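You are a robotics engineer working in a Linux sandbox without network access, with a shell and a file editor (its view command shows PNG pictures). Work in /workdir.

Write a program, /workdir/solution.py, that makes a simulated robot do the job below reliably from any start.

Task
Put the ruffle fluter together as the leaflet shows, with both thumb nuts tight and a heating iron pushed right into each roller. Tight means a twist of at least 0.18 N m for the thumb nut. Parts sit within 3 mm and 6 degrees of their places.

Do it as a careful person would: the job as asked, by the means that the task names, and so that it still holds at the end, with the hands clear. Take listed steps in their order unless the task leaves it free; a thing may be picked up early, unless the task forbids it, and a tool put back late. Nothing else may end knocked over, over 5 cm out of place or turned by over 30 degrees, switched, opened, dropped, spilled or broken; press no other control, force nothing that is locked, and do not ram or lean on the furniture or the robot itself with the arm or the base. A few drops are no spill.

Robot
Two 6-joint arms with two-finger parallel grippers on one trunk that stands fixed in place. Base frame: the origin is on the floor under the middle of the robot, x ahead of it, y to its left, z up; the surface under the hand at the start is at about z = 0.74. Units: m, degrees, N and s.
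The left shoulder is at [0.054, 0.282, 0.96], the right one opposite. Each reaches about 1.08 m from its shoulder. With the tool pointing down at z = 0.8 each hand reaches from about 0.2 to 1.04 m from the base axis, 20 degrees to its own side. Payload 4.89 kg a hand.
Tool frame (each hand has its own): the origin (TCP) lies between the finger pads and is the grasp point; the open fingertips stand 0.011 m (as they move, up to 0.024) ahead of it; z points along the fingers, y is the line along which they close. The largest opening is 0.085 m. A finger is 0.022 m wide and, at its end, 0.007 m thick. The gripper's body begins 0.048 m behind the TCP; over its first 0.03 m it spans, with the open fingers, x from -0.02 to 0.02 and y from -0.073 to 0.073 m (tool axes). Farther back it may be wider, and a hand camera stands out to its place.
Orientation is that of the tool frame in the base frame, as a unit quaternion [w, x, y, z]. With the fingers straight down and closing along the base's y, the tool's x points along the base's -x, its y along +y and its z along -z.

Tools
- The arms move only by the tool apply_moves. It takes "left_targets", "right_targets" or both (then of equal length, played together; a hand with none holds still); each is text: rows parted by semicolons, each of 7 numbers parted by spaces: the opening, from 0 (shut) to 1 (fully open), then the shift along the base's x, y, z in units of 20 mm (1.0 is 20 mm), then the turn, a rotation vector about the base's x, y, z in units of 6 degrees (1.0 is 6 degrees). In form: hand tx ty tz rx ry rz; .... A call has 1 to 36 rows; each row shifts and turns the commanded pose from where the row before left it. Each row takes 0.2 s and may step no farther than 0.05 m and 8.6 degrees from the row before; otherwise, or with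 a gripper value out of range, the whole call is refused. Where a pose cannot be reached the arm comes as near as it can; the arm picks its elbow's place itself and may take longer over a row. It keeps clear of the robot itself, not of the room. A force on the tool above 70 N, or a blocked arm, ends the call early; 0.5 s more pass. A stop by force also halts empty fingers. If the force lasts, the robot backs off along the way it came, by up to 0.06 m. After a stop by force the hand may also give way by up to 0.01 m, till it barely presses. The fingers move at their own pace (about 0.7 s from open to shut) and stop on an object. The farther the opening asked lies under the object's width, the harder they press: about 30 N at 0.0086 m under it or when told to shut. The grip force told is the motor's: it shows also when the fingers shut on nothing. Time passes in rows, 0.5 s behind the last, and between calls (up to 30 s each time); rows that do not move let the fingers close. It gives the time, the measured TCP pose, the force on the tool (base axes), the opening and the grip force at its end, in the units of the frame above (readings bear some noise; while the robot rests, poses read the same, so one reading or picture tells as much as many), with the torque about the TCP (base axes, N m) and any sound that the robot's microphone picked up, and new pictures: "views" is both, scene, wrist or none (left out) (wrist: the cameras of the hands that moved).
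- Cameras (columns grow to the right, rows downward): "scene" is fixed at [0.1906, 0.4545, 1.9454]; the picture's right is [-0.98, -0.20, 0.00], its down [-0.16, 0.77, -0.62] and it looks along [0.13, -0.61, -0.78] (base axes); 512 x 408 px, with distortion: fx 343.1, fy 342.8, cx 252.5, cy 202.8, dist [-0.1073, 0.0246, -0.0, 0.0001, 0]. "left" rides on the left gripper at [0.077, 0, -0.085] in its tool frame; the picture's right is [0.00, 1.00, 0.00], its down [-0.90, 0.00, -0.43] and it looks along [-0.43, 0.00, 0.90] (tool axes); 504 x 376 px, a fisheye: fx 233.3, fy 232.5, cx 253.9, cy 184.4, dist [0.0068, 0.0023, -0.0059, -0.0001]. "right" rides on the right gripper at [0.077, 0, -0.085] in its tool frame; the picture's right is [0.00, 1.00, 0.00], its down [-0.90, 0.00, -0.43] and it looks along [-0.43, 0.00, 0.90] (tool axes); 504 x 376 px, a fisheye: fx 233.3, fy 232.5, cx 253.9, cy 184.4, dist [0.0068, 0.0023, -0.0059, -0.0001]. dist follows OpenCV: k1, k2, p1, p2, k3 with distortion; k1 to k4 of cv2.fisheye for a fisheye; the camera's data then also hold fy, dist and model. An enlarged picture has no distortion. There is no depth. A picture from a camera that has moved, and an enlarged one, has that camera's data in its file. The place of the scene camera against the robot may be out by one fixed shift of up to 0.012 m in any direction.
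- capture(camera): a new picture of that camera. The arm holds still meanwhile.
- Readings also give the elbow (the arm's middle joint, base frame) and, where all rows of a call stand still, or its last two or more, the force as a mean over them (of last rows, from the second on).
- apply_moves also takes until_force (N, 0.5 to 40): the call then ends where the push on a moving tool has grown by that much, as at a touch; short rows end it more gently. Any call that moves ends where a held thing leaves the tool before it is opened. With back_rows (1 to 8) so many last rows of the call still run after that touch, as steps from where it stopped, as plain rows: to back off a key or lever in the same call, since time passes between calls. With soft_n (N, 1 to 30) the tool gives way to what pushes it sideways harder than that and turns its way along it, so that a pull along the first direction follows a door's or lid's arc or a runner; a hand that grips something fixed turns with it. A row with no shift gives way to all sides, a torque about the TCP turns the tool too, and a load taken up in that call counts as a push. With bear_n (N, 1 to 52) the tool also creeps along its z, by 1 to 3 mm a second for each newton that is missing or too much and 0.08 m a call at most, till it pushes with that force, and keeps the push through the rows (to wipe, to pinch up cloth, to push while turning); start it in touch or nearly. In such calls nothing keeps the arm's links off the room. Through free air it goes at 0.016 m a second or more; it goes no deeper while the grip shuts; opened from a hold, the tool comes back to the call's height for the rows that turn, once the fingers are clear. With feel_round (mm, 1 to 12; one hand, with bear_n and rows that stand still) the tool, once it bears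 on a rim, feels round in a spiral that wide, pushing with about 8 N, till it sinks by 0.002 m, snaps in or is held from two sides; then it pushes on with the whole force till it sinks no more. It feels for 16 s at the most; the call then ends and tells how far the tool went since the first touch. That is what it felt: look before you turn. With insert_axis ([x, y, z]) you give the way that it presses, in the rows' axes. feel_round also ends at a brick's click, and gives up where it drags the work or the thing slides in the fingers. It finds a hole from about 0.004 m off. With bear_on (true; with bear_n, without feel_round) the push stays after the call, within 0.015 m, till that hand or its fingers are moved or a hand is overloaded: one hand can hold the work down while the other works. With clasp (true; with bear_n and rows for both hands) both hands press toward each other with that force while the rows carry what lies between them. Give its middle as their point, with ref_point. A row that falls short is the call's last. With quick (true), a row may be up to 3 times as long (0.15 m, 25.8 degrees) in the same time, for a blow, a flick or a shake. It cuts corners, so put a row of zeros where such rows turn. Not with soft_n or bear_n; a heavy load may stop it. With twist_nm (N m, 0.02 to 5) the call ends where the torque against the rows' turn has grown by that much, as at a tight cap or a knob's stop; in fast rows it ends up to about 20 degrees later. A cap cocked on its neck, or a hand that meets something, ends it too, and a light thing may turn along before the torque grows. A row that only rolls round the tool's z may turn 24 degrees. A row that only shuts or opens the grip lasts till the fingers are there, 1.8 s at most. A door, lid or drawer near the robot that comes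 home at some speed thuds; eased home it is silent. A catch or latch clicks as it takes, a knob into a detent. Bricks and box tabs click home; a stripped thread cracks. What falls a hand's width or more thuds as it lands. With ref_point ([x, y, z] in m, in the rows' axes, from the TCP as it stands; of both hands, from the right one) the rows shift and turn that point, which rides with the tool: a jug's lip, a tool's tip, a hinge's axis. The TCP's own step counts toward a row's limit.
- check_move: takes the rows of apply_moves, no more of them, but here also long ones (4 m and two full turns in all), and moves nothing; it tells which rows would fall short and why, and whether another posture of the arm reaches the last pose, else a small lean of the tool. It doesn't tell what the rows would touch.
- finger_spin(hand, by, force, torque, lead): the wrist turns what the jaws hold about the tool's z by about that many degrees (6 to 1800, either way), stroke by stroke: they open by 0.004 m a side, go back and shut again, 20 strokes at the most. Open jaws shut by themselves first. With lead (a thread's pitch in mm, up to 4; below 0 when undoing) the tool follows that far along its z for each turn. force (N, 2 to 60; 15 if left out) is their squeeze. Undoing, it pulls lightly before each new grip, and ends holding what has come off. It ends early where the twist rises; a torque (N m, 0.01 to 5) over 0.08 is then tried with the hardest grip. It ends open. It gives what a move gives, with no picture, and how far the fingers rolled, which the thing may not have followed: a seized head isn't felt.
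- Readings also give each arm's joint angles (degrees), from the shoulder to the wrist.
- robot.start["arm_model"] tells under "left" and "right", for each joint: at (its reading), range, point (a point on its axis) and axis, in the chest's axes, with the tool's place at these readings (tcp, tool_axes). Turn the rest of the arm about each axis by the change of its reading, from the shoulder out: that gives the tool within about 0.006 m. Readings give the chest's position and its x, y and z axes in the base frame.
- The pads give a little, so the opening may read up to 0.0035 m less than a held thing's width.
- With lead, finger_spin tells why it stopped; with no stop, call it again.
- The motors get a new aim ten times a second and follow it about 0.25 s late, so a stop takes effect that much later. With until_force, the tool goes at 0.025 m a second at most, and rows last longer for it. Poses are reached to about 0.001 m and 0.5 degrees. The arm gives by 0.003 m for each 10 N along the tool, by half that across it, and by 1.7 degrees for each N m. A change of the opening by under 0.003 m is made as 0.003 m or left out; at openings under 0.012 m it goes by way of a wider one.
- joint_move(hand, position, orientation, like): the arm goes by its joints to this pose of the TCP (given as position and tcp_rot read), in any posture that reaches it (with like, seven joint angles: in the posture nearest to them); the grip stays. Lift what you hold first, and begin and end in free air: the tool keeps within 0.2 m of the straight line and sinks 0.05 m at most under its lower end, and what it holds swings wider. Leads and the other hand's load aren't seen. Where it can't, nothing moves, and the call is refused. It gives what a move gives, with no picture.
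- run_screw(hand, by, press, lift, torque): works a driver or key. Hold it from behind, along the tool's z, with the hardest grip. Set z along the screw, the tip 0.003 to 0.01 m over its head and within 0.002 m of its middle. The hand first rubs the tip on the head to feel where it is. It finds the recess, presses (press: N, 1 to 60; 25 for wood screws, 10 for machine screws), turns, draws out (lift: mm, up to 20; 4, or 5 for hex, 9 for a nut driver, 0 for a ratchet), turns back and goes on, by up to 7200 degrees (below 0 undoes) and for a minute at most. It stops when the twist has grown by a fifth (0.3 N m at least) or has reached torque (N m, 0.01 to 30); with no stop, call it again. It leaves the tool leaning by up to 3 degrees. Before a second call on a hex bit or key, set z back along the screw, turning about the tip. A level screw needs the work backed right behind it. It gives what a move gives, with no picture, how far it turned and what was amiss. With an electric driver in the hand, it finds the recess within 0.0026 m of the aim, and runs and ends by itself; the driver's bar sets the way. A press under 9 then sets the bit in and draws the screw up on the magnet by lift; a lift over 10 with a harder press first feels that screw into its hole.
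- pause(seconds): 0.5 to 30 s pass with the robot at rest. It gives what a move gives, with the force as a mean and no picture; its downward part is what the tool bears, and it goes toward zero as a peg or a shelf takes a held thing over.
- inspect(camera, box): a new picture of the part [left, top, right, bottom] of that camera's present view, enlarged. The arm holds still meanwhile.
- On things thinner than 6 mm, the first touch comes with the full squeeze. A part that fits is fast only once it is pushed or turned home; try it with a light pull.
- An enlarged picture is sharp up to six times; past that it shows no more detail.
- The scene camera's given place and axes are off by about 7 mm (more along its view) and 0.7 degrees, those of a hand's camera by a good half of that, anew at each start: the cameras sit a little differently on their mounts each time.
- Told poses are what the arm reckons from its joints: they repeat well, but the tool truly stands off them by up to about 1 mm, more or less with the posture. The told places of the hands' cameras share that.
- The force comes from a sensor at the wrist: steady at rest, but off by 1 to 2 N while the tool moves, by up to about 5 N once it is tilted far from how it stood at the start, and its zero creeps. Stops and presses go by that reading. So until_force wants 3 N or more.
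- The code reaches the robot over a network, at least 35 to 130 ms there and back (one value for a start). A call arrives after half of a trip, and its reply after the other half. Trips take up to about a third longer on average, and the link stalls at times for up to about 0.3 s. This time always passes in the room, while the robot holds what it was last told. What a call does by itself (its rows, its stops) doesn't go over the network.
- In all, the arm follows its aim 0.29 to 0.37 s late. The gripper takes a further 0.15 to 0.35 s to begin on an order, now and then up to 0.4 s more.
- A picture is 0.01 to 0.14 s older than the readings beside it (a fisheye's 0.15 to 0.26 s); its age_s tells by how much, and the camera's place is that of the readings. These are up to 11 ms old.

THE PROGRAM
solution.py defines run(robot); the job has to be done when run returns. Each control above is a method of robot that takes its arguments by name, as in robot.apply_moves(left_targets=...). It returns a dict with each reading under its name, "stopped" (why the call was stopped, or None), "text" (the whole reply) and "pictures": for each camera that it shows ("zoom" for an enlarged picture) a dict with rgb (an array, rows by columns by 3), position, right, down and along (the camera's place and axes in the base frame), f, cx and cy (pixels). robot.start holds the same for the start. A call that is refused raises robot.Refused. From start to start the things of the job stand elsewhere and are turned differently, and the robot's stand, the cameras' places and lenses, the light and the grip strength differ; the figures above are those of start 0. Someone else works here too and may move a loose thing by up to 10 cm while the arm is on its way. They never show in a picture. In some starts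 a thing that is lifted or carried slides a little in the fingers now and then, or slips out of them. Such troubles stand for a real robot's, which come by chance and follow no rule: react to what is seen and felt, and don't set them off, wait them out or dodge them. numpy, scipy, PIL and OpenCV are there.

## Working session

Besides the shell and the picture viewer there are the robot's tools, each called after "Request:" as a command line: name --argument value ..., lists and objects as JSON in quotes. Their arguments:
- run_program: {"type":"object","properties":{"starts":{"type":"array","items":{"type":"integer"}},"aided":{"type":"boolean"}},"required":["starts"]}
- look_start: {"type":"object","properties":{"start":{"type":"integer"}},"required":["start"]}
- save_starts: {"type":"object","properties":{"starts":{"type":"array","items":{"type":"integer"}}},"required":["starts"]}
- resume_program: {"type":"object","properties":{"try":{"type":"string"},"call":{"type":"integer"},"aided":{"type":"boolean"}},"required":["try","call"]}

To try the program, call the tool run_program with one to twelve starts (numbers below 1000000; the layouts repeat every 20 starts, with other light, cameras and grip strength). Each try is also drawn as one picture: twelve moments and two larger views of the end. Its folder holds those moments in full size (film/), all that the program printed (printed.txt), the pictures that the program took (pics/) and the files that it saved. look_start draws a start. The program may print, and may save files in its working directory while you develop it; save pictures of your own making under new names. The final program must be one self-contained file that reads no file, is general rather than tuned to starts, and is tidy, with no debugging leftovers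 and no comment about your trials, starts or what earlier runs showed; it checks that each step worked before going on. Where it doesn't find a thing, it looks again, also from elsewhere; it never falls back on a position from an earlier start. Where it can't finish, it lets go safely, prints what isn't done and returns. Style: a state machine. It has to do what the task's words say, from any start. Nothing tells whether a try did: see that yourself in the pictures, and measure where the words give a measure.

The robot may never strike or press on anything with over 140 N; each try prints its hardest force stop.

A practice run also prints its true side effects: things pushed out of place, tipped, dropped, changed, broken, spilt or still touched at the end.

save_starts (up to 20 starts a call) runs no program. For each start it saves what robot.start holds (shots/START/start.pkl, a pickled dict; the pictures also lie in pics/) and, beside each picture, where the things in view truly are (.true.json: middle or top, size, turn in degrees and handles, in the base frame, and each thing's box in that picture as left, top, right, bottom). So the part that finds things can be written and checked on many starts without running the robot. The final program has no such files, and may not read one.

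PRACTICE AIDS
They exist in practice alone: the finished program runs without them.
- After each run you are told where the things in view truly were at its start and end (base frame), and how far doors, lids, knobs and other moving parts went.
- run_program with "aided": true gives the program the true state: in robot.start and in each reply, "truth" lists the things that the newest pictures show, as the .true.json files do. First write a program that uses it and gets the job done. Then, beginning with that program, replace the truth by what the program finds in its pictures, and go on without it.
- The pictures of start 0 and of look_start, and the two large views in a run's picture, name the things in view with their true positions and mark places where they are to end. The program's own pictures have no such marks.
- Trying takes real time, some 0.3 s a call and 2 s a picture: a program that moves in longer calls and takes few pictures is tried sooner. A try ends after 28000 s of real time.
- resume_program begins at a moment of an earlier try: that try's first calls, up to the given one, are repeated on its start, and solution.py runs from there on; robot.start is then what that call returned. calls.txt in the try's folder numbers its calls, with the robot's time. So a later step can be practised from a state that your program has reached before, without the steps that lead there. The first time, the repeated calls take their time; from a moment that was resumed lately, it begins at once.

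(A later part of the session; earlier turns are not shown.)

View /workdir/v/a.png

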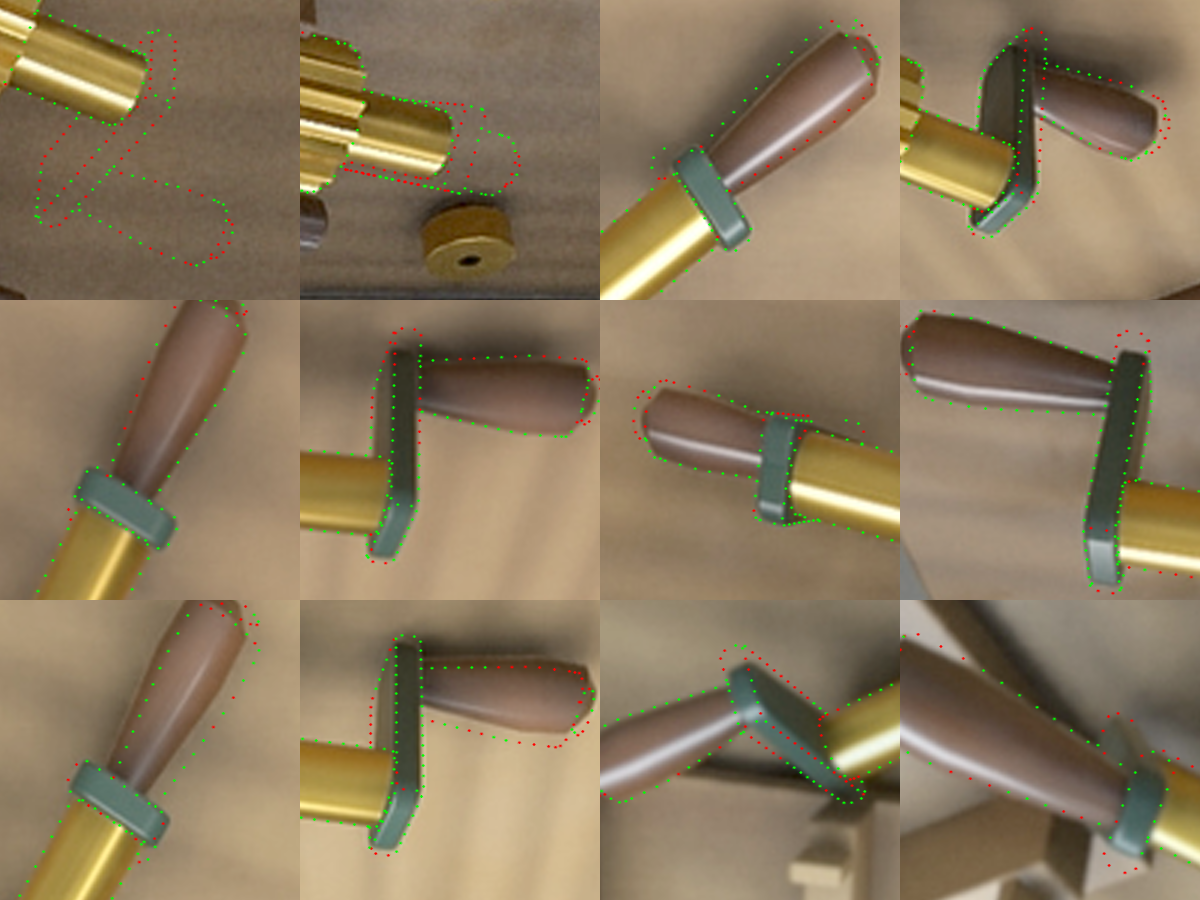

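```bash
cd /workdir && wc -l src/*.py && ls runs | tail -20
```

```text
   95 src/a_geom.py
  136 src/b_shape.py
  171 src/c_parts.py
  140 src/cc_kinds.py
  332 src/d_view.py
  169 src/e_arm.py
  216 src/f_scene.py
  232 src/ff_survey.py
  149 src/g_plan.py
  309 src/h_job.py
 1949 total
013_start19
014_start0
015_start0
016_start0
017_start0
018_start0
019_start1
019_start2
019_start3
019_start6
020_start3
021_start2
022_start23
022_start24
022_start25
022_start27
022_start28
022_start29
022_start32
022_start36
```

```bash
cd /workdir && cat src/a_geom.py src/b_shape.py src/c_parts.py
```

```text
import enum
import functools
import itertools
from dataclasses import dataclass, field, replace

import cv2
import numpy as np
from scipy.ndimage import distance_transform_edt
from scipy.spatial import ConvexHull
from scipy.spatial.transform import Rotation

MM = 1e-3
X, Y, Z = np.eye(3)


class Trouble(Exception):
    """A step did not go as meant; the job takes stock and tries again."""


# ---------------------------------------------------------------- poses (4 x 4 matrices, metres)

def unit(v):
    v = np.asarray(v, float)
    return v / np.maximum(np.linalg.norm(v, axis=-1, keepdims=True), 1e-12)


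def make_pose(axes=np.eye(3), place=(0, 0, 0)):
    pose = np.eye(4)
    pose[:3, :3], pose[:3, 3] = axes, place
    return pose


def shift(x=0.0, y=0.0, z=0.0):
    return make_pose(place=(x, y, z))


def turn(axis, degrees):
    return make_pose(Rotation.from_rotvec(np.radians(degrees) * unit(axis)).as_matrix())


def twist(v):
    """The pose for a shift v[:3] and a rotation vector v[3:]."""
    return make_pose(cv2.Rodrigues(np.array(v[3:6], float))[0], v[:3])


def untwist(pose):
    return np.r_[pose[:3, 3], Rotation.from_matrix(pose[:3, :3]).as_rotvec()]


def inverse(pose):
    return make_pose(pose[:3, :3].T, -pose[:3, :3].T @ pose[:3, 3])


def carry(pose, points):
    return np.asarray(points) @ pose[:3, :3].T + pose[:3, 3]


def moved(pose, by):
    return shift(*by) @ pose


def swung(pose, centre, axis, degrees):
    return shift(*centre) @ turn(axis, degrees) @ moved(pose, -centre)


def at_height(pose, z):
    return moved(pose, (0, 0, z - pose[2, 3]))


def squared_up(axes):
    u, _, vt = np.linalg.svd(axes)
    return u @ vt


def gap(a, b):
    """Distance (m) and angle (degrees) between two poses."""
    v = untwist(inverse(a) @ b)
    return np.linalg.norm(v[:3]), np.degrees(np.linalg.norm(v[3:]))


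def angle_between(a, b):
    return np.degrees(np.arccos(np.clip(unit(a) @ unit(b), -1, 1)))


def heading(v):
    return np.degrees(np.arctan2(v[1], v[0]))


def between(a, b, share):
    """The pose that lies that share of the straight way from a to b."""
    spin = Rotation.from_matrix(b[:3, :3] @ a[:3, :3].T).as_rotvec()
    return make_pose(Rotation.from_rotvec(spin * share).as_matrix() @ a[:3, :3],
                     a[:3, 3] + share * (b[:3, 3] - a[:3, 3]))


# ---------------------------------------------------------------- shapes

class Shape:
    """A rigid thing: convex solids, which hide and obstruct, and the edges that pictures show.

    It is built from figures in millimetres and answers in metres."""

    def __init__(self, spacing):
        self.spacing = spacing
        self.solids, self.corners, self.ribs, self.rods = [], [], [], []
        self.points, self.tangents, self.lines = [], [], []

    def solid(self, corners):
        corners = np.array(corners, float) * MM
        planes = np.unique(np.round(ConvexHull(corners).equations, 7), axis=0)
        self.solids.append(planes)
        self.corners.append(corners)
        touching = np.abs(corners @ planes[:, :3].T + planes[:, 3]) < 1e-6
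        for i, j in itertools.combinations(range(len(corners)), 2):
            if (touching[i] & touching[j]).sum() > 1:
                count = 2 + int(np.linalg.norm(corners[i] - corners[j]) / (5 * MM))
                self.ribs += list(np.linspace(corners[i], corners[j], count))

    def block(self, xs, ys, zs):
        self.solid(list(itertools.product(xs, ys, zs)))

    def edge(self, a, b, line=False):
        """A straight edge, or a thin painted line."""
        a, b = np.array(a, float), np.array(b, float)
        n = max(1, int(np.linalg.norm(b - a) / self.spacing + 0.37))
        self.points += list((a + np.outer((np.arange(n) + 0.5) / n, b - a)) * MM)
        self.tangents += [unit(b - a)] * n
        self.lines += [line] * n

    def path(self, points, closed=False, line=False):
        points = list(points) + [points[0]] * closed
            self.edge(a, b, line)

    def arc(self, centre, u, v, radius, degrees=360):
        n = max(degrees // 30, int(radius * np.radians(degrees) / self.spacing + 0.37))
        for a in np.radians((np.arange(n) + 0.5) / n * degrees):
            self.points.append((centre + radius * (np.cos(a) * u + np.sin(a) * v)) * MM)
            self.tangents.append(np.cos(a) * v - np.sin(a) * u)
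            self.lines.append(False)

    def box(self, xs, ys, zs):
        self.block(xs, ys, zs)
        ring = [(xs[0], ys[0]), (xs[1], ys[0]), (xs[1], ys[1]), (xs[0], ys[1])]
        for z in zs:
            self.path([(*p, z) for p in ring], closed=True)
        for p in ring:
            self.edge((*p, zs[0]), (*p, zs[1]))

    def rod(self, a, b, radius, end_radius=None, rims=(True, True)):
        """A cylinder or cone from a to b."""
        a, b = np.array(a, float), np.array(b, float)
        radii = radius, end_radius or radius
        u = unit(np.cross(b - a, Y))
        v = np.cross(unit(b - a), u)
        ring = [np.cos(t) * u + np.sin(t) * v for t in np.arange(12) * np.pi / 6]
        self.solid([c + r * d for c, r in zip((a, b), radii) for d in ring])
        share = np.arange(0.5, max(1, int(np.linalg.norm(b - a) / self.spacing + 0.37)))
        share /= len(share)
        self.rods += [np.r_[(a + s * (b - a)) * MM, unit(b - a), np.interp(s, (0, 1), radii) * MM]
                      for s in share]
        for centre, r, shown in zip((a, b), radii, rims):
            if shown:
                self.arc(centre, u, v, r)

    def finish(self):
        faces = np.arange(max(map(len, self.solids)))
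        self.solids = np.array([planes[faces % len(planes)] for planes in self.solids])
        self.bounds = np.array([(c.min(0), c.max(0)) for c in self.corners])
        self.ribs = np.unique(np.round(self.ribs, 6), axis=0)
        self.points, self.tangents = np.array(self.points), np.array(self.tangents)
        self.lines, self.rods = np.array(self.lines), np.reshape(self.rods, (-1, 7))
        self.hull = np.vstack(self.corners)
        self.middle = (self.hull.min(0) + self.hull.max(0)) / 2
        self.size = np.ptp(self.hull, axis=0)
        self.radius = np.linalg.norm(self.hull - self.middle, axis=1).max()
        return self

    def hides(self, points, eye, skin=0.25 * MM):
        """Which points lie behind a solid for an eye at that place."""
        normals, offsets = self.solids[..., :3], self.solids[..., 3] + skin
        outside = np.tensordot(points, normals, (1, 2)) + offsets
        rate = (normals @ eye + offsets) - outside
        rate[np.abs(rate) < 1e-12] = 1e-12
        crossing = -outside / rate
        enter = np.where(rate < 0, crossing, 0).max(2)
        leave = np.where(rate > 0, crossing, 1).min(2)
        return (enter < leave).any(1)

    def distance(self, points, most):
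        """A lower bound of the points' least distance from the solids, negative inside."""
        points = points[(np.abs(points - self.middle) < self.size / 2 + most).all(1)]
        near = ((points[:, None] > self.bounds[:, 0] - most) & (points[:, None] < self.bounds[:, 1] + most)).all(2)
        which, solid = np.nonzero(near)
        heights = np.einsum("nfk,nk->nf", self.solids[solid, :, :3], points[which]) + self.solids[solid, :, 3]
        return heights.max(1).min(initial=most)

    def outline(self, eye):
        """The edge points, their directions and their kind, as an eye at that place sees them."""
        centres, axes, radii = self.rods[:, :3], self.rods[:, 3:6], self.rods[:, 6:]
        side = unit(np.cross(axes, eye - centres)) * radii
        points = np.vstack([self.points, centres + side, centres - side])
        tangents = np.vstack([self.tangents, axes, axes])
        lines = np.r_[self.lines, np.zeros(2 * len(axes), bool)]
        across = np.linalg.norm(np.cross(tangents, unit(points - eye)), axis=1) > 0.3
        seen = across & ~self.hides(points, eye)
        return points[seen], tangents[seen], lines[seen]


def separation(shape, pose, other, other_pose, most):
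    """The distance between two shapes, if it is under `most`."""
    into = inverse(other_pose) @ pose
    if np.linalg.norm(carry(into, shape.middle) - other.middle) > shape.radius + other.radius + most:
        return most
    return min(other.distance(carry(into, shape.ribs), most),
               shape.distance(carry(inverse(into), other.ribs), most))


def hidden(points, eye, bodies):
    """Which points lie behind one of the bodies, each a shape and its pose."""
    covered = np.zeros(len(points), bool)
    for shape, pose in bodies:
        back = inverse(pose)
        local, local_eye = carry(back, points), carry(back, eye)
        off = np.linalg.norm(np.cross(unit(local - local_eye), shape.middle - local_eye), axis=1)
        near = ~covered & (off < shape.radius)
        if near.any():
            covered[near] = shape.hides(local[near], local_eye)
    return covered


# ---------------------------------------------------------------- the fluter and the gripper
# The fluter's axes: x along the rollers towards the crank, y to the rear, z up from the table.

FORK, STUD, STUD_TOP = 58, 19, 131


def frame_shape(spacing):
    shape = Shape(spacing)

    def ring(x0, x1, y0, y1, z):
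        return [(x0, y0, z), (x1, y0, z), (x1, y1, z), (x0, y1, z)]

    shape.block((-85, 85), (-70, 46), (0, 11.5))
    shape.path(ring(-84.7, 84.7, -69.6, 45.6, 11.5), closed=True)
    shape.path(ring(-80, 80, -65, 41, 12), closed=True, line=True)
    for side in (-1, 1):
        x = side * FORK
        for y in (-57, 33):
            shape.arc(np.array([side * 73, y, 13.1]), X, Y, 3.7)
        shape.block((x - 6, x + 6), (-25, 25), (12, 33.8))
        shape.path(ring(x - 6, x + 6, -25, 25, 12), closed=True)
        shape.path(ring(x - 6, x + 6, -12, 12, 33.8), closed=True)
        for rear in (-1, 1):
            foot = ring(x - 5.95, x + 5.95, rear * 12, rear * 25, 33.8)
            neck = ring(x - 5.95, x + 5.95, rear * 12, rear * 25, 104.8)
            head = ring(x - 4.05, x + 4.05, rear * 14, rear * 25, 108.8)
            shape.solid(foot + neck + head)
            shape.path(neck[3:] + neck[:3])
            shape.path(head, closed=True)
            for k in range(4):
                shape.path([foot[k] if k < 2 else (*foot[k][:2], 12), neck[k], head[k]])
        for px, py, foot, tip in ((x, STUD, 108.8, STUD_TOP - 0.2), (x, -STUD, 108.8, 117.8),
                                  (side * 20, -45, 12, 29.9)):
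            shape.rod((px, py, foot), (px, py, tip - 1.2), 3, rims=(False, True))
            shape.arc(np.array([px, py, tip]), X, Y, 1.8)
    return shape.finish()


def slider_shape(height, groove_below, groove_above):
    """A block with two flanges at either end, which runs between the posts of a fork."""
    shape = Shape(1.8)
    half, slot, core, end, groove = 9.4, 6.45, 11.55, 15.95, 7.3
    shape.block((-half, half), (-core, core), (groove * groove_below, height - groove * groove_above))
    for rear in (-1, 1):
        shape.block((-half, half), (rear * groove, rear * core), (0, height))
        for side in (-1, 1):
            shape.block((side * slot, side * half), (rear * core, rear * end), (0, height))
        corners = [(x, rear * y) for x, y in ((-half, end), (-slot, end), (-slot, core),
                                              (slot, core), (slot, end), (half, end))]
        for corner in corners:
            shape.edge((*corner, 0), (*corner, height))
        for z, grooved in ((0, groove_below), (height, groove_above)):
            inner = rear * groove * grooved
            shape.path([(*p, z) for p in [(-half, inner), *corners, (half, inner)]], closed=grooved)
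    for z, grooved, inward in ((0, groove_below, Z), (height, groove_above, -Z)):
        for side in (-1, 1) if grooved else ():
            shape.arc(np.array([side * half, 0, z]), Y, inward, groove, 180)
    return shape.finish()


def roller_shape(crank):
    shape = Shape(2.5)
    shape.rod((-47, 0, 0), (47, 0, 0), 14.5)
    shape.rod((-47, 0, 0), (-72, 0, 0), 7, rims=(False, True))
    shape.rod((47, 0, 0), (72, 0, 0), 7, rims=(False, True))
    shape.arc(-72 * X, Y, Z, 4.5)
    if crank:
        shape.box((72, 76.7), (-8.3, 8.3), (-33, 8.3))
        shape.rod((76.7, 0, -27.6), (99, 0, -27.6), 4.2, 7, rims=(False, False))
        shape.rod((99, 0, -27.6), (107.5, 0, -27.6), 7, rims=(False, True))
        shape.arc(np.array([110.8, 0, -27.6]), Y, Z, 4.3)
    else:
        shape.arc(72 * X, Y, Z, 4.5)
    return shape.finish()


def iron_shape(with_rod):
    """Its origin is at the shoulder of the handle."""
    shape = Shape(2)
    if with_rod:
        shape.rod((0, 0, 0), (98.8, 0, 0), 4, rims=(False, True))
        shape.arc(100.3 * X, Y, Z, 2.5)
    shape.rod((-24.2, 0, 0), (0, 0, 0), 6.8)
    shape.arc(-25.8 * X, Y, Z, 5.1)
    return shape.finish()


def yoke_shape():
    shape = Shape(2.5)
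    shape.box((-69.9, 69.9), (-26.9, 26.9), (0, 6.8))
    shape.box((-24.6, 24.6), (-7, 7), (6.8, 26.3))
    for side, rear in itertools.product((-1, 1), repeat=2):
        shape.arc(np.array([side * FORK, rear * STUD, 6.9]), X, Y, 3.7)
    return shape.finish()


def nut_shape():
    shape = Shape(1.5)
    shape.rod((0, 0, 0), (0, 0, 4.8), 7.8)
    shape.rod((0, 0, 5.5), (0, 0, 15.3), 12.7, rims=(True, False))
    shape.arc(16 * Z, X, Y, 12)
    for z in (0, 16):
        shape.arc(z * Z, X, Y, 3.2)
    return shape.finish()


def feed_shape():
    shape = Shape(2.5)
    shape.box((-35.9, 35.9), (-14.9, 14.9), (0, 47.9))
    for side in (-1, 1):
        shape.box((side * 32.1, side * 35.9), (-14.9, 14.9), (47.9, 53.7))
        for z in (0, 47.9):
            shape.arc(np.array([side * 20, 0, z]), X, Y, 3.6)
    return shape.finish()


def rack_shape():
    shape = Shape(4)
    shape.box((-50, 50), (-85, 115), (0, 7.7))
    for side in (-1, 1):
        rail = side * 25.2, side * 34.9
        shape.box(rail, (-85, 115), (7.7, 29.8))
        for middle, spread, top in ((-60, 17.7, 41), (0, 17.7, 41), (52.3, 7, 35.3), (97.5, 7, 35.3)):
            for y in (middle - spread, middle + spread):
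                shape.box(rail, (y - 1.9, y + 1.9), (29.8, top))
    return shape.finish()


FULL_OPENING = 85 * MM
CAMERA = make_pose(np.array([[0, -0.9026, -0.4305], [1, 0, 0], [0, -0.4305, 0.9026]]), (0.077, 0, -0.085))


def tip_reach(opening):
    """How far the fingertips stand ahead of the TCP."""
    return np.interp(opening / MM, (0, 18, 30, 38, 51, 62, 72, 85),
                     (24.0, 24.1, 23.4, 22.6, 20.6, 18.4, 15.6, 10.8)) * MM


@functools.lru_cache(maxsize=None)
def gripper_shape(opening_mm, with_camera=True):
    shape = Shape(5)
    half, tip = opening_mm / 2, tip_reach(opening_mm * MM) / MM
    driver = np.interp(opening_mm, (0, 42, 85), (57, 63, 64)), np.interp(opening_mm, (0, 42, 85), (-64, -76, -88))

    def link(width, *joints):
        shape.solid([(x, side * y + dy, z + dz) for y, z in joints for x in (-width, width)
                     for dy, dz in ((-6.5, 0), (0, 6.5), (6.5, 0), (0, -6.5))])

    for side in (-1, 1):
        shape.solid([(sx * x, side * y, z) for sx in (-1, 1) for y in (half, half + 7)
                     for x, z in ((8, tip), (11, tip - 3), (11, tip - 38))])
        shape.block((-8, 8), (side * (half + 7), side * (half + 14)), (tip - 45, tip - 6))
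        link(19.5, (12.7, -77), (half + 9, tip - 44))
        link(14, (half + 9, tip - 44), (half + 27, tip - 51))
        link(14, (half + 27, tip - 51), driver)
    shape.solid([(x, s * y, z) for x in (-19.5, 19.5) for s in (-1, 1) for y, z in ((21, -48), (44, -82), (60, -100))])
    shape.rod((0, 0, -96), (0, 0, -290), 41)
    shape.block((-56, -29), (-18, 18), (-118, -79))
    if with_camera:
        shape.block((64, 101), (-15, 15), (-119, -87))
    return shape.finish()


@functools.lru_cache(maxsize=None)
def joint_shape():
    """Room for a joint of the wrist."""
    shape = Shape(5)
    shape.solid([np.roll((0, a * 34, b * 55), k) for a in (-1, 1) for b in (-1, 1) for k in range(3)])
    return shape.finish()
```

```bash
cd /workdir && cat src/cc_kinds.py
```

```text
# ---------------------------------------------------------------- the parts and their order

@dataclass
class Grip:
    """A way to hold a part: the tool's pose in the part's axes."""
    tool: np.ndarray
    width: float
    cost: float


@dataclass(eq=False)
class Kind:
    name: str
    shape: Shape
    tints: tuple
    ups: tuple = (Z,)             # the part's directions that can point up at rest
    usual: int = 1                # so many of these are likely
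    twins: tuple = (np.eye(4),)   # moves that leave the part as it was
    grips: tuple = ()
    untinted: Shape = None        # a piece of it that shows none of its tints

    def resting(self, up):
        """The part with that direction up, standing on the origin."""
        axis = np.cross(up, Z)
        pose = turn(axis if axis.any() else X, angle_between(up, Z)) @ shift(*-self.shape.middle)
        return moved(pose, (0, 0, -carry(pose, self.shape.hull)[:, 2].min()))


def grips_across(closings, width, centre, depths, cost=0.0):
    """Grips that close along those directions and come from all round. `depths` tell how far the
    fingertips pass the centre, the firmest first."""
    grips = []
    for closing, angle, depth in itertools.product(closings, range(0, 360, 15), depths):
        approach = carry(turn(closing, angle), Z if abs(closing[2]) < 1e-6 else np.cross(X, closing))
        place = np.multiply(centre, MM) + approach * (depth * MM - tip_reach(width * MM))
        grips.append(Grip(make_pose(np.column_stack([np.cross(closing, approach), closing, approach]), place),
                          width * MM, cost + 0.4 * (depths[0] - depth)))
    return grips


def all_round(axis, step=15):
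    return [turn(axis, angle) for angle in range(0, 360, step)]


def radial(axis):
    return [carry(spin, Y) for spin in all_round(axis)]


def slider_kind(name, tint, height, below, above):
    middle = (0, 0, height / 2)
    axes = (X, Y, Z) if below == above else (Z,)
    return Kind(name, slider_shape(height, below, above), (tint,),
                ups=(Z, X, Y) if below == above else (Z, -Z, X, Y), usual=1 if below == above else 2,
                twins=(np.eye(4), *(shift(z=height / 2 * MM) @ turn(axis, 180) @ shift(z=-height / 2 * MM)
                                    for axis in axes)),
                grips=grips_across((X, -X), 18.8, middle, (4.5, 2, 0))
                + grips_across((Y, -Y), 31.9, middle, (4.5, 2, 0), cost=1))


END_FOR_END = (np.eye(4), turn(Z, 180))
BARREL_GRIPS = grips_across(radial(X), 29, (0, 0, 0), (9, 6))

FRAME = Kind("frame", frame_shape(3), ("green",))
RACK = Kind("rack", rack_shape(), ("table",))
HALF = slider_kind("half bearing", "copper", 16, False, True)
DOUBLE = slider_kind("double bearing", "grey", 30, True, True)
BUFFER = slider_kind("rubber buffer", "red", 14, False, False)
CRANK = Kind("crank roller", roller_shape(True), ("brass",), grips=BARREL_GRIPS)
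PLAIN = Kind("plain roller", roller_shape(False), ("brass",), grips=BARREL_GRIPS,
             twins=[flip @ spin for flip in END_FOR_END for spin in all_round(X)])
YOKE = Kind("yoke", yoke_shape(), ("green", "brass"), twins=END_FOR_END,
            grips=grips_across((Y, -Y), 14, (0, 0, 16.5), (5.5, 3.5)))
NUT = Kind("thumb nut", nut_shape(), ("brass",), ups=(Z, -Z, X), twins=all_round(Z),
           grips=grips_across(radial(Z), 25.4, (0, 0, 10), (5, 3)))
FEED = Kind("feed block", feed_shape(), ("brown", "grey", "brass"), ups=(Z, Y, X, -Z), twins=END_FOR_END,
            grips=grips_across((X, -X), 71.8, (0, 0, 27), (0, -4, -8))
            + grips_across((Y, -Y), 29.8, (0, 0, 27), (0, -4, -8), cost=1))
# An iron is best held so that the camera looks along it from behind the handle.
IRON = Kind("heating iron", iron_shape(True), ("grey",), twins=all_round(X), untinted=iron_shape(False),
            grips=[replace(grip, cost=grip.cost + (angle_between(grip.tool[:3, 0], -X) > 90) * 8
                           + abs(angle_between(grip.tool[:3, 2], X) - 60) / 3)
                   for grip in grips_across(radial(X), 13.6, (-15, 0, 0), (7, 4, 1.5))])


@dataclass(eq=False)
class Step:
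    """A part and its place in the fluter's axes."""
    name: str
    kind: Kind
    place: np.ndarray
    lead_in: float            # how far before its place the part is lined up
    may_slide: float = 0.0    # how far before its place it may be let go
    way_in: np.ndarray = field(default_factory=lambda: -Z)
    screwed: bool = False
    centred: bool = False
    cost: float = 0.0         # what a move to this place leaves to be done

    def before(self, distance):
        return moved(self.place, -distance * self.way_in)

    def short_by(self, pose):
        """How far a part at that pose has yet to go."""
        return (self.place - pose)[:3, 3] @ self.way_in

    def is_under_way(self, pose):
        """Whether a part at that pose is in its place or on the way into it."""
        distance, angle = gap(self.before(np.clip(self.short_by(pose), 0, self.lead_in - 5 * MM)), pose)
        return distance < 2.5 * MM and angle < 9

    def is_home(self, pose):
        distance, angle = gap(self.place, pose)
        return distance < 2.5 * MM and angle < 5

    def variants(self):
        return [replace(self, place=self.place @ twin) for twin in self.kind.twins]


def leaflet_steps():
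    def at(x, y, z):
        return shift(x * MM, y * MM, z * MM)

    def pair(name, kind, y, z, lead_in, may_slide=0, spin=np.eye(4)):
        return [Step(f"{side} {name}", kind, at(x, y, z) @ spin, lead_in * MM, may_slide * MM, screwed=kind is NUT)
                for side, x in (("left", -FORK), ("right", FORK))]

    return [
        *pair("lower half bearing", HALF, 0, 34, 102, 34),
        Step("crank roller", CRANK, at(0, 0, 49.8), 25 * MM, centred=True),
        *pair("double bearing", DOUBLE, 0, 50, 86, 14),
        Step("plain roller", PLAIN, at(0, 0, 79.8), 25 * MM, centred=True),
        *pair("upper half bearing", HALF, 0, 96, 56, 18, turn(X, 180)),
        *pair("rubber buffer", BUFFER, 0, 96, 40, 6),
        Step("yoke", YOKE, at(0, 0, 110), 27 * MM),
        *pair("thumb nut", NUT, STUD, 117, 32),
        Step("feed block", FEED, at(0, -45, 12), 26 * MM),
        Step("lower heating iron", IRON, at(-71, 0, 49.8), 108 * MM, way_in=X),
        Step("upper heating iron", IRON, at(-71, 0, 79.8), 108 * MM, way_in=X),
    ]
```

```bash
cd /workdir && cat src/d_view.py
```

```text
# ---------------------------------------------------------------- pictures

# Colours as (log red / green, log green / blue), counted from the colour of the table.
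TINTS = {
    "table": ((0, 0), (0.04, 0.09), (-0.02, -0.07)),
    "copper": ((0.22, 0.15), (0.4, 0.3), (0.55, 0.48)),
    "red": ((0.45, -0.12), (0.65, -0.14)),
    "brass": ((-0.1, 0.2), (-0.04, 0.35), (0.02, 0.55), (0.12, 0.8)),
    "green": ((-0.3, -0.2), (-0.42, -0.22)),
    "grey": ((-0.21, -0.31), (-0.12, -0.22)),
    "brown": ((0.01, -0.19), (0.11, -0.1)),
}


@functools.lru_cache(maxsize=None)
def tint_chart():
    """The number of the nearest tint for each colour, in steps of 0.01 from -1.28 on."""
    colours = np.stack(np.meshgrid(*[np.arange(-128, 128) / 100] * 2, indexing="ij"), -1)
    return np.argmin([np.linalg.norm(colours[:, :, None] - samples, axis=3).min(2)
                      for samples in TINTS.values()], axis=0).astype(np.uint8)


def disc(radius):
    return cv2.getStructuringElement(cv2.MORPH_ELLIPSE, (2 * int(round(radius)) + 1,) * 2)


@dataclass
class Sight:
    """What has been learnt of a camera: how it sits on its mount, how far its arm stands off the
    places that it tells, and how it shows the table."""
    mount: np.ndarray = field(default_factory=lambda: np.eye(4))
    offset: np.ndarray = field(default_factory=lambda: np.zeros(3))
    table_colour: np.ndarray = None

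    def learn_colour(self, views):
        colours = np.vstack([v.colours[::6, ::6].reshape(-1, 2) for v in views])
        warm = colours[:, 1] > np.percentile(colours[:, 1], (3, 80)).mean()
        self.table_colour = np.median(colours[warm], axis=0)


class View:
    """An enlarged picture and its camera."""

    def __init__(self, picture, sight):
        axes = squared_up(np.array([picture[k] for k in ("right", "down", "along")], float).T)
        self.told, self.sight = make_pose(axes, picture["position"]), sight
        self.f, self.centre = picture["f"], np.array([picture["cx"], picture["cy"]])
        self.rgb = np.asarray(picture["rgb"], np.float32)
        self.size = np.array(self.rgb.shape[1::-1])
        self.tone = cv2.GaussianBlur(np.log(self.rgb + 25), (0, 0), 0.7)
        self.gripper, self.hiders = None, []
        self._responses = {}

    @property
    def pose(self):
        return moved(self.told, self.sight.offset) @ self.sight.mount

    @property
    def eye(self):
        return self.pose[:3, 3]

    def pixels(self, in_camera):
        return self.centre + self.f * in_camera[..., :2] / np.maximum(in_camera[..., 2:], 1e-3)

    def project(self, points):
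        return self.pixels(carry(inverse(self.pose), points))

    def on_level(self, pixels, z):
        """Where the rays through these pixels meet the level z."""
        flat = (np.asarray(pixels, float) - self.centre) / self.f
        rays = np.concatenate([flat, np.ones_like(flat[..., :1])], -1) @ self.pose[:3, :3].T
        return self.eye + rays * (z - self.eye[2]) / np.minimum(rays[..., 2:], -1e-3)

    def scale(self, point):
        """Pixels for each metre at that point."""
        return self.f / max(carry(inverse(self.pose), point)[2], 0.01)

    def inside(self, pixels, margin=3):
        return ((pixels >= margin) & (pixels < self.size - 1 - margin)).all(-1)

    def sample(self, image, pixels):
        grid = np.asarray(pixels, np.float32).reshape(len(pixels), -1, 2)
        values = cv2.remap(image, grid, None, cv2.INTER_LINEAR, borderMode=cv2.BORDER_REPLICATE)
        return values.reshape(*np.shape(pixels)[:-1], -1)

    def edges(self, shape, pose, margin=3):
        """The shape's edge points that this picture shows: (points, pixels, normals, lines)."""
        points, tangents, lines = shape.outline(carry(inverse(pose), self.eye))
        world = carry(pose, points)
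        pixels = self.project(world)
        along = unit(self.project(carry(pose, points + 0.1 * MM * tangents)) - pixels)
        keep = self.inside(pixels, margin)
        keep[keep] = ~hidden(world[keep], self.eye, self.hiders)
        return points[keep], pixels[keep], (along[:, ::-1] * (1, -1))[keep], lines[keep]

    def contours(self):
        """How clearly an edge runs through each pixel (0 to 1), and the direction across it."""
        gx, gy = (cv2.Sobel(self.tone, cv2.CV_32F, *d, scale=1 / 8) for d in ((1, 0), (0, 1)))
        xx, yy, xy = (cv2.GaussianBlur((a * b).sum(2), (0, 0), 0.8) for a, b in ((gx, gx), (gy, gy), (gx, gy)))
        strength = np.sqrt(np.hypot(xx - yy, 2 * xy))
        return np.clip((strength - 1.5 * np.median(strength)) / 0.035, 0, 1), np.arctan2(2 * xy, xx - yy) / 2

    def responses(self, spread):
        """For each of eight directions, how clearly an edge of that direction runs near each pixel."""
        if spread not in self._responses:
            clear, direction = self.contours
            maps = [255 * clear * np.cos(direction - k * np.pi / 8) ** 12 for k in range(8)]
            self._responses[spread] = np.array([cv2.dilate(m.astype(np.uint8), disc(spread)) for m in maps])
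        return self._responses[spread]

    @property
    def colours(self):
        return -np.diff(np.log(cv2.GaussianBlur(self.rgb, (0, 0), 1) + 8), axis=2)

    def tints(self):
        cells = np.clip((self.colours - self.sight.table_colour) * 100 + 128.5, 0, 255).astype(int)
        return tint_chart()[cells[..., 0], cells[..., 1]]

    def showing(self, *tints):
        return np.array([name in tints for name in TINTS], np.uint8)[self.tints]

    def silhouette(self, bodies, grown=0):
        mask = np.zeros(self.size[::-1], np.uint8)
        for shape, pose in bodies:
            for corners in shape.corners:
                local = carry(inverse(self.pose) @ pose, corners)
                if local[:, 2].min() > 0.01:
                    cv2.fillConvexPoly(mask, cv2.convexHull(np.round(self.pixels(local)).astype(np.int32)), 1)
        return cv2.dilate(mask, disc(grown))

    def bare(self, level):
        """Where the picture shows bare table."""
        mm = MM * self.scale(self.on_level(self.size / 2, level))
        return cv2.morphologyEx(self.showing("table"), cv2.MORPH_OPEN, disc(5 * mm))

    def patches(self, tints, level, longest, known):
        """The patches of those tints, other than the known bodies, laid on a level: (middle, heading,
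        length, width). A patch that is too long is cut up along its edges."""
        mm = MM * self.scale(self.on_level(self.size / 2, level))
        mask = cv2.morphologyEx(self.showing(*tints) & ~self.silhouette(known, mm), cv2.MORPH_OPEN, disc(0.7 * mm))
        mask = cv2.morphologyEx(mask, cv2.MORPH_CLOSE, disc(3 * mm))
        for _ in range(2):
            too_long = np.zeros_like(mask)
            for contour in cv2.findContours(mask, cv2.RETR_EXTERNAL, cv2.CHAIN_APPROX_SIMPLE)[0]:
                outline = self.on_level(contour[:, 0], level)[:, :2].astype(np.float32)
                middle, sides, angle = cv2.minAreaRect(outline)
                if max(sides) > longest:
                    cv2.drawContours(too_long, [contour], 0, 1, -1)
                else:
                    yield np.array([*middle, level]), angle + 90 * (sides[1] > sides[0]), max(sides), min(sides)
            mask = cv2.morphologyEx(too_long & mask & (self.contours[0] < 0.5), cv2.MORPH_OPEN, disc(0.7 * mm))

    def stands_out(self, kind, pose):
        """How much more of a part's silhouette shows its tints than of the band round it."""
        def share(mask):
            return coloured[mask].sum() / max(mask.sum(), 1)

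        mm = MM * self.scale(carry(pose, kind.shape.middle))
        coloured, unhidden = self.showing(*kind.tints), self.silhouette(self.hiders) == 0
        inner = self.silhouette([(kind.shape, pose)])
        band = cv2.dilate(inner, disc(5 * mm)) > cv2.dilate(inner, disc(1.5 * mm))
        untinted = self.silhouette([(kind.untinted, pose)] if kind.untinted else [])
        return share(inner > untinted) - share(band & unhidden) - share(untinted > 0)


def direction_bins(normals):
    return np.round(np.arctan2(normals[:, 1], normals[:, 0]) / (np.pi / 8)).astype(int) % 8


@dataclass
class Matches:
    """Edge points of a shape and the lines in a picture on which they were found."""
    view: View
    points: np.ndarray
    normals: np.ndarray
    offsets: np.ndarray
    weights: np.ndarray

    def errors(self, pose, camera):
        pixels = self.view.pixels(carry(inverse(camera) @ pose, self.points))
        return (pixels * self.normals).sum(1) - self.offsets


def match_edges(view, shape, pose, reach):
    """Looks across each edge, up to `reach` pixels either way, for the best step in colour."""
    points, pixels, normals, lines = view.edges(shape, pose)
    if not len(points):
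        return Matches(view, points, normals, np.zeros(0), np.zeros(0))
    steps = np.arange(-np.ceil(reach) - 3, np.ceil(reach) + 3.1, 0.5)
    along = normals[:, ::-1] * (1, -1)
    grid = (pixels[:, None, None] + steps[:, None, None] * normals[:, None, None]
            + np.array([-2, -1, 0, 1, 2])[:, None] * along[:, None, None])
    profile = view.sample(view.tone, grid).mean(2)
    step = np.linalg.norm(profile[:, 5:-3] - profile[:, 3:-5], axis=2)
    yellow = profile[..., 0] - profile[..., 2]
    ridge = np.maximum(yellow[:, 4:-4] - (yellow[:, :-8] + yellow[:, 8:]) / 2, 0) / 2
    strength, steps = np.where(lines[:, None], ridge, step), steps[4:-4]
    before, here, after = strength[:, :-2], strength[:, 1:-1], strength[:, 2:]
    merit = np.sqrt(np.minimum(here, 0.12)) * np.exp(-0.5 * (steps[1:-1] / (0.7 * reach)) ** 2)
    merit = np.where((here >= before) & (here > after), merit, 0)
    rows, best = np.arange(len(points)), merit.argmax(1)
    before, here, after = before[rows, best], here[rows, best], after[rows, best]
    found = steps[1:-1][best] + 0.25 * (before - after) / np.minimum(before - 2 * here + after, -1e-6)
    weights = np.clip((here - 0.008) / 0.03, 0, 1) * (merit[rows, best] > 0)
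    found = np.where(weights > 0, found, 0)
    return Matches(view, points, normals, (pixels * normals).sum(1) + found, weights)


def robust_step(errors_of, values, weights, scale, pull):
    """One Gauss-Newton step on the weighted errors; `pull` holds each value near zero."""
    errors = errors_of(values)
    jacobian = np.array([(errors_of(values + d) - errors) / 1e-6 for d in np.eye(len(values)) * 1e-6]).T
    change = np.zeros(len(values))
    for _ in range(4):
        w = weights / (1 + ((errors + jacobian @ change) / scale) ** 2) ** 2
        normal = jacobian.T @ (jacobian * w[:, None]) + np.diag(pull ** 2)
        change = -np.linalg.solve(normal, jacobian.T @ (w * errors) + pull ** 2 * values)
    return values + change


@dataclass
class Fit:
    pose: np.ndarray
    share: float    # of the shape's visible edges, the share that the pictures bear out
    merit: float    # the edge points borne out, less those that are not


def judge(views, shape, pose):
    good = count = 0
    for view in views:
        tolerance = max(1.2, 0.3 * MM * view.scale(carry(pose, shape.middle)))
        m = match_edges(view, shape, pose, tolerance + 0.8)
        columns, rows = np.round(view.project(carry(pose, m.points))).astype(int).T
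        askew = view.contours[1][rows, columns] - np.arctan2(m.normals[:, 1], m.normals[:, 0])
        good += m.weights @ ((np.abs(m.errors(pose, view.pose)) < tolerance) & (np.abs(np.sin(askew)) < 0.42))
        count += len(m.weights)
    return Fit(pose, float(good / max(count, 25)), float(2 * good - count))


def best(fits):
    return max(fits, key=lambda fit: fit.merit)


def refine(views, shape, start, leeway, reach, axes=np.eye(3)):
    """Fits the pose to the pictures. `leeway` tells how far it may shift along the axes (mm) and
    turn about them (degrees); edges are sought up to `reach` from where the start puts them."""
    leeway = np.r_[np.multiply(leeway[:3], MM), np.radians(leeway[3:])]
    free = np.eye(6)[leeway > 0]
    pivot = make_pose(axes, carry(start, shape.middle))
    rest = inverse(pivot) @ start
    values = np.zeros(len(free))

    def place(trial):
        return pivot @ twist(trial @ free) @ rest

    for share in (1, 1, 0.6, 0.35, 0.2, 0.1, 0.1):
        reaches = [max(2.0, share * reach * v.scale(pivot[:3, 3])) for v in views]
        found = [match_edges(v, shape, place(values), r) for v, r in zip(views, reaches)]

        def errors_of(trial):
            return np.concatenate([m.errors(place(trial), m.view.pose) for m in found])

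        scale = np.concatenate([np.full(len(m.weights), 0.45 * r) for m, r in zip(found, reaches)])
        weights = np.concatenate([m.weights for m in found])
        values = robust_step(errors_of, values, weights, scale, 2 / (free @ leeway))
    return place(values)


def sweep(view, shape, pose, radius, spread=1):
    """Slides the shape's outline over the picture. Gives its scores and the shifts in pixels."""
    _, pixels, normals, lines = view.edges(shape, pose, margin=-radius)
    stride = 2 * spread
    offsets = np.arange(-(radius // stride), radius // stride + 1) * stride
    shifts = np.stack(np.meshgrid(offsets, offsets), -1).reshape(-1, 2)
    every = max(1, len(pixels) // 160)
    pixels, bins = np.round(pixels[::every]).astype(int), direction_bins(normals[::every])
    if len(pixels) < 12:
        return np.zeros(len(shifts)), shifts
    width, height = view.size
    columns = np.clip(pixels[:, :1] + offsets, 0, width - 1)
    rows = np.clip(pixels[:, 1:] + offsets, 0, height - 1) + bins[:, None] * height
    scores = view.responses(spread).ravel().take(rows[:, :, None] * width + columns[:, None, :])
    return scores.mean(0).ravel() / 255, shifts


def fits_from(views, shape, starts, leeway, slide=0.0, rough=1.5 * MM, axes=np.eye(3), tries=3):
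    """The fits that grow from the most promising starts. Each may first be slid level by up to
    `slide`; one of them should then be right to about `rough`."""
    ranked = []
    for start in starts:
        score = 0
        for k, view in enumerate(views):
            middle = carry(start, shape.middle)
            scale = view.scale(middle)
            spread = int(np.clip(round(rough * scale / 1.5), 1, 8))
            scores, shifts = sweep(view, shape, start, int(slide * scale) * (k == 0), spread)
            score += scores.max()
            if k == 0 and slide:
                start = moved(start, view.on_level(view.project(middle) + shifts[scores.argmax()], middle[2]) - middle)
        ranked.append((score, start))
    ranked.sort(key=lambda item: -item[0])
    return [judge(views, shape, refine(views, shape, start, leeway, 1.5 * rough, axes)) for _, start in ranked[:tries]]


def best_fit(*arguments, **options):
    return best(fits_from(*arguments, **options))


def calibrate(views, frame):
    """Learns from pictures of the frame how their camera sits. Gives the frame's pose."""
    shape, sight = FRAME.shape, views[0].sight
    fits = [best_fit([v], shape, [frame], (3, 3, 4, 1, 1, 1), slide=12 * MM, rough=2.5 * MM) for v in views]
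    found = [match_edges(v, shape, fit.pose, 2) for v, fit in zip(views, fits) if fit.share > 0.45]
    if len(found) < 3:
        raise Trouble("the frame does not show clearly enough to measure it")

    def frame_at(values):
        return frame @ twist((*values[6:9], 0, 0, values[9]))

    def errors_of(values):
        return np.concatenate([m.errors(frame_at(values), m.view.told @ twist(values[:6])) for m in found])

    values, weights = np.zeros(10), np.concatenate([m.weights for m in found])
    leeway = np.repeat((0.5 * MM, 0.001, 5 * MM, 0.02), (3, 3, 3, 1))
    for scale in (60, 20, 6, 3, 3):
        values = robust_step(errors_of, values, weights, scale, 2 / leeway)
    sight.mount = twist(values[:6])
    return frame_at(values)
```

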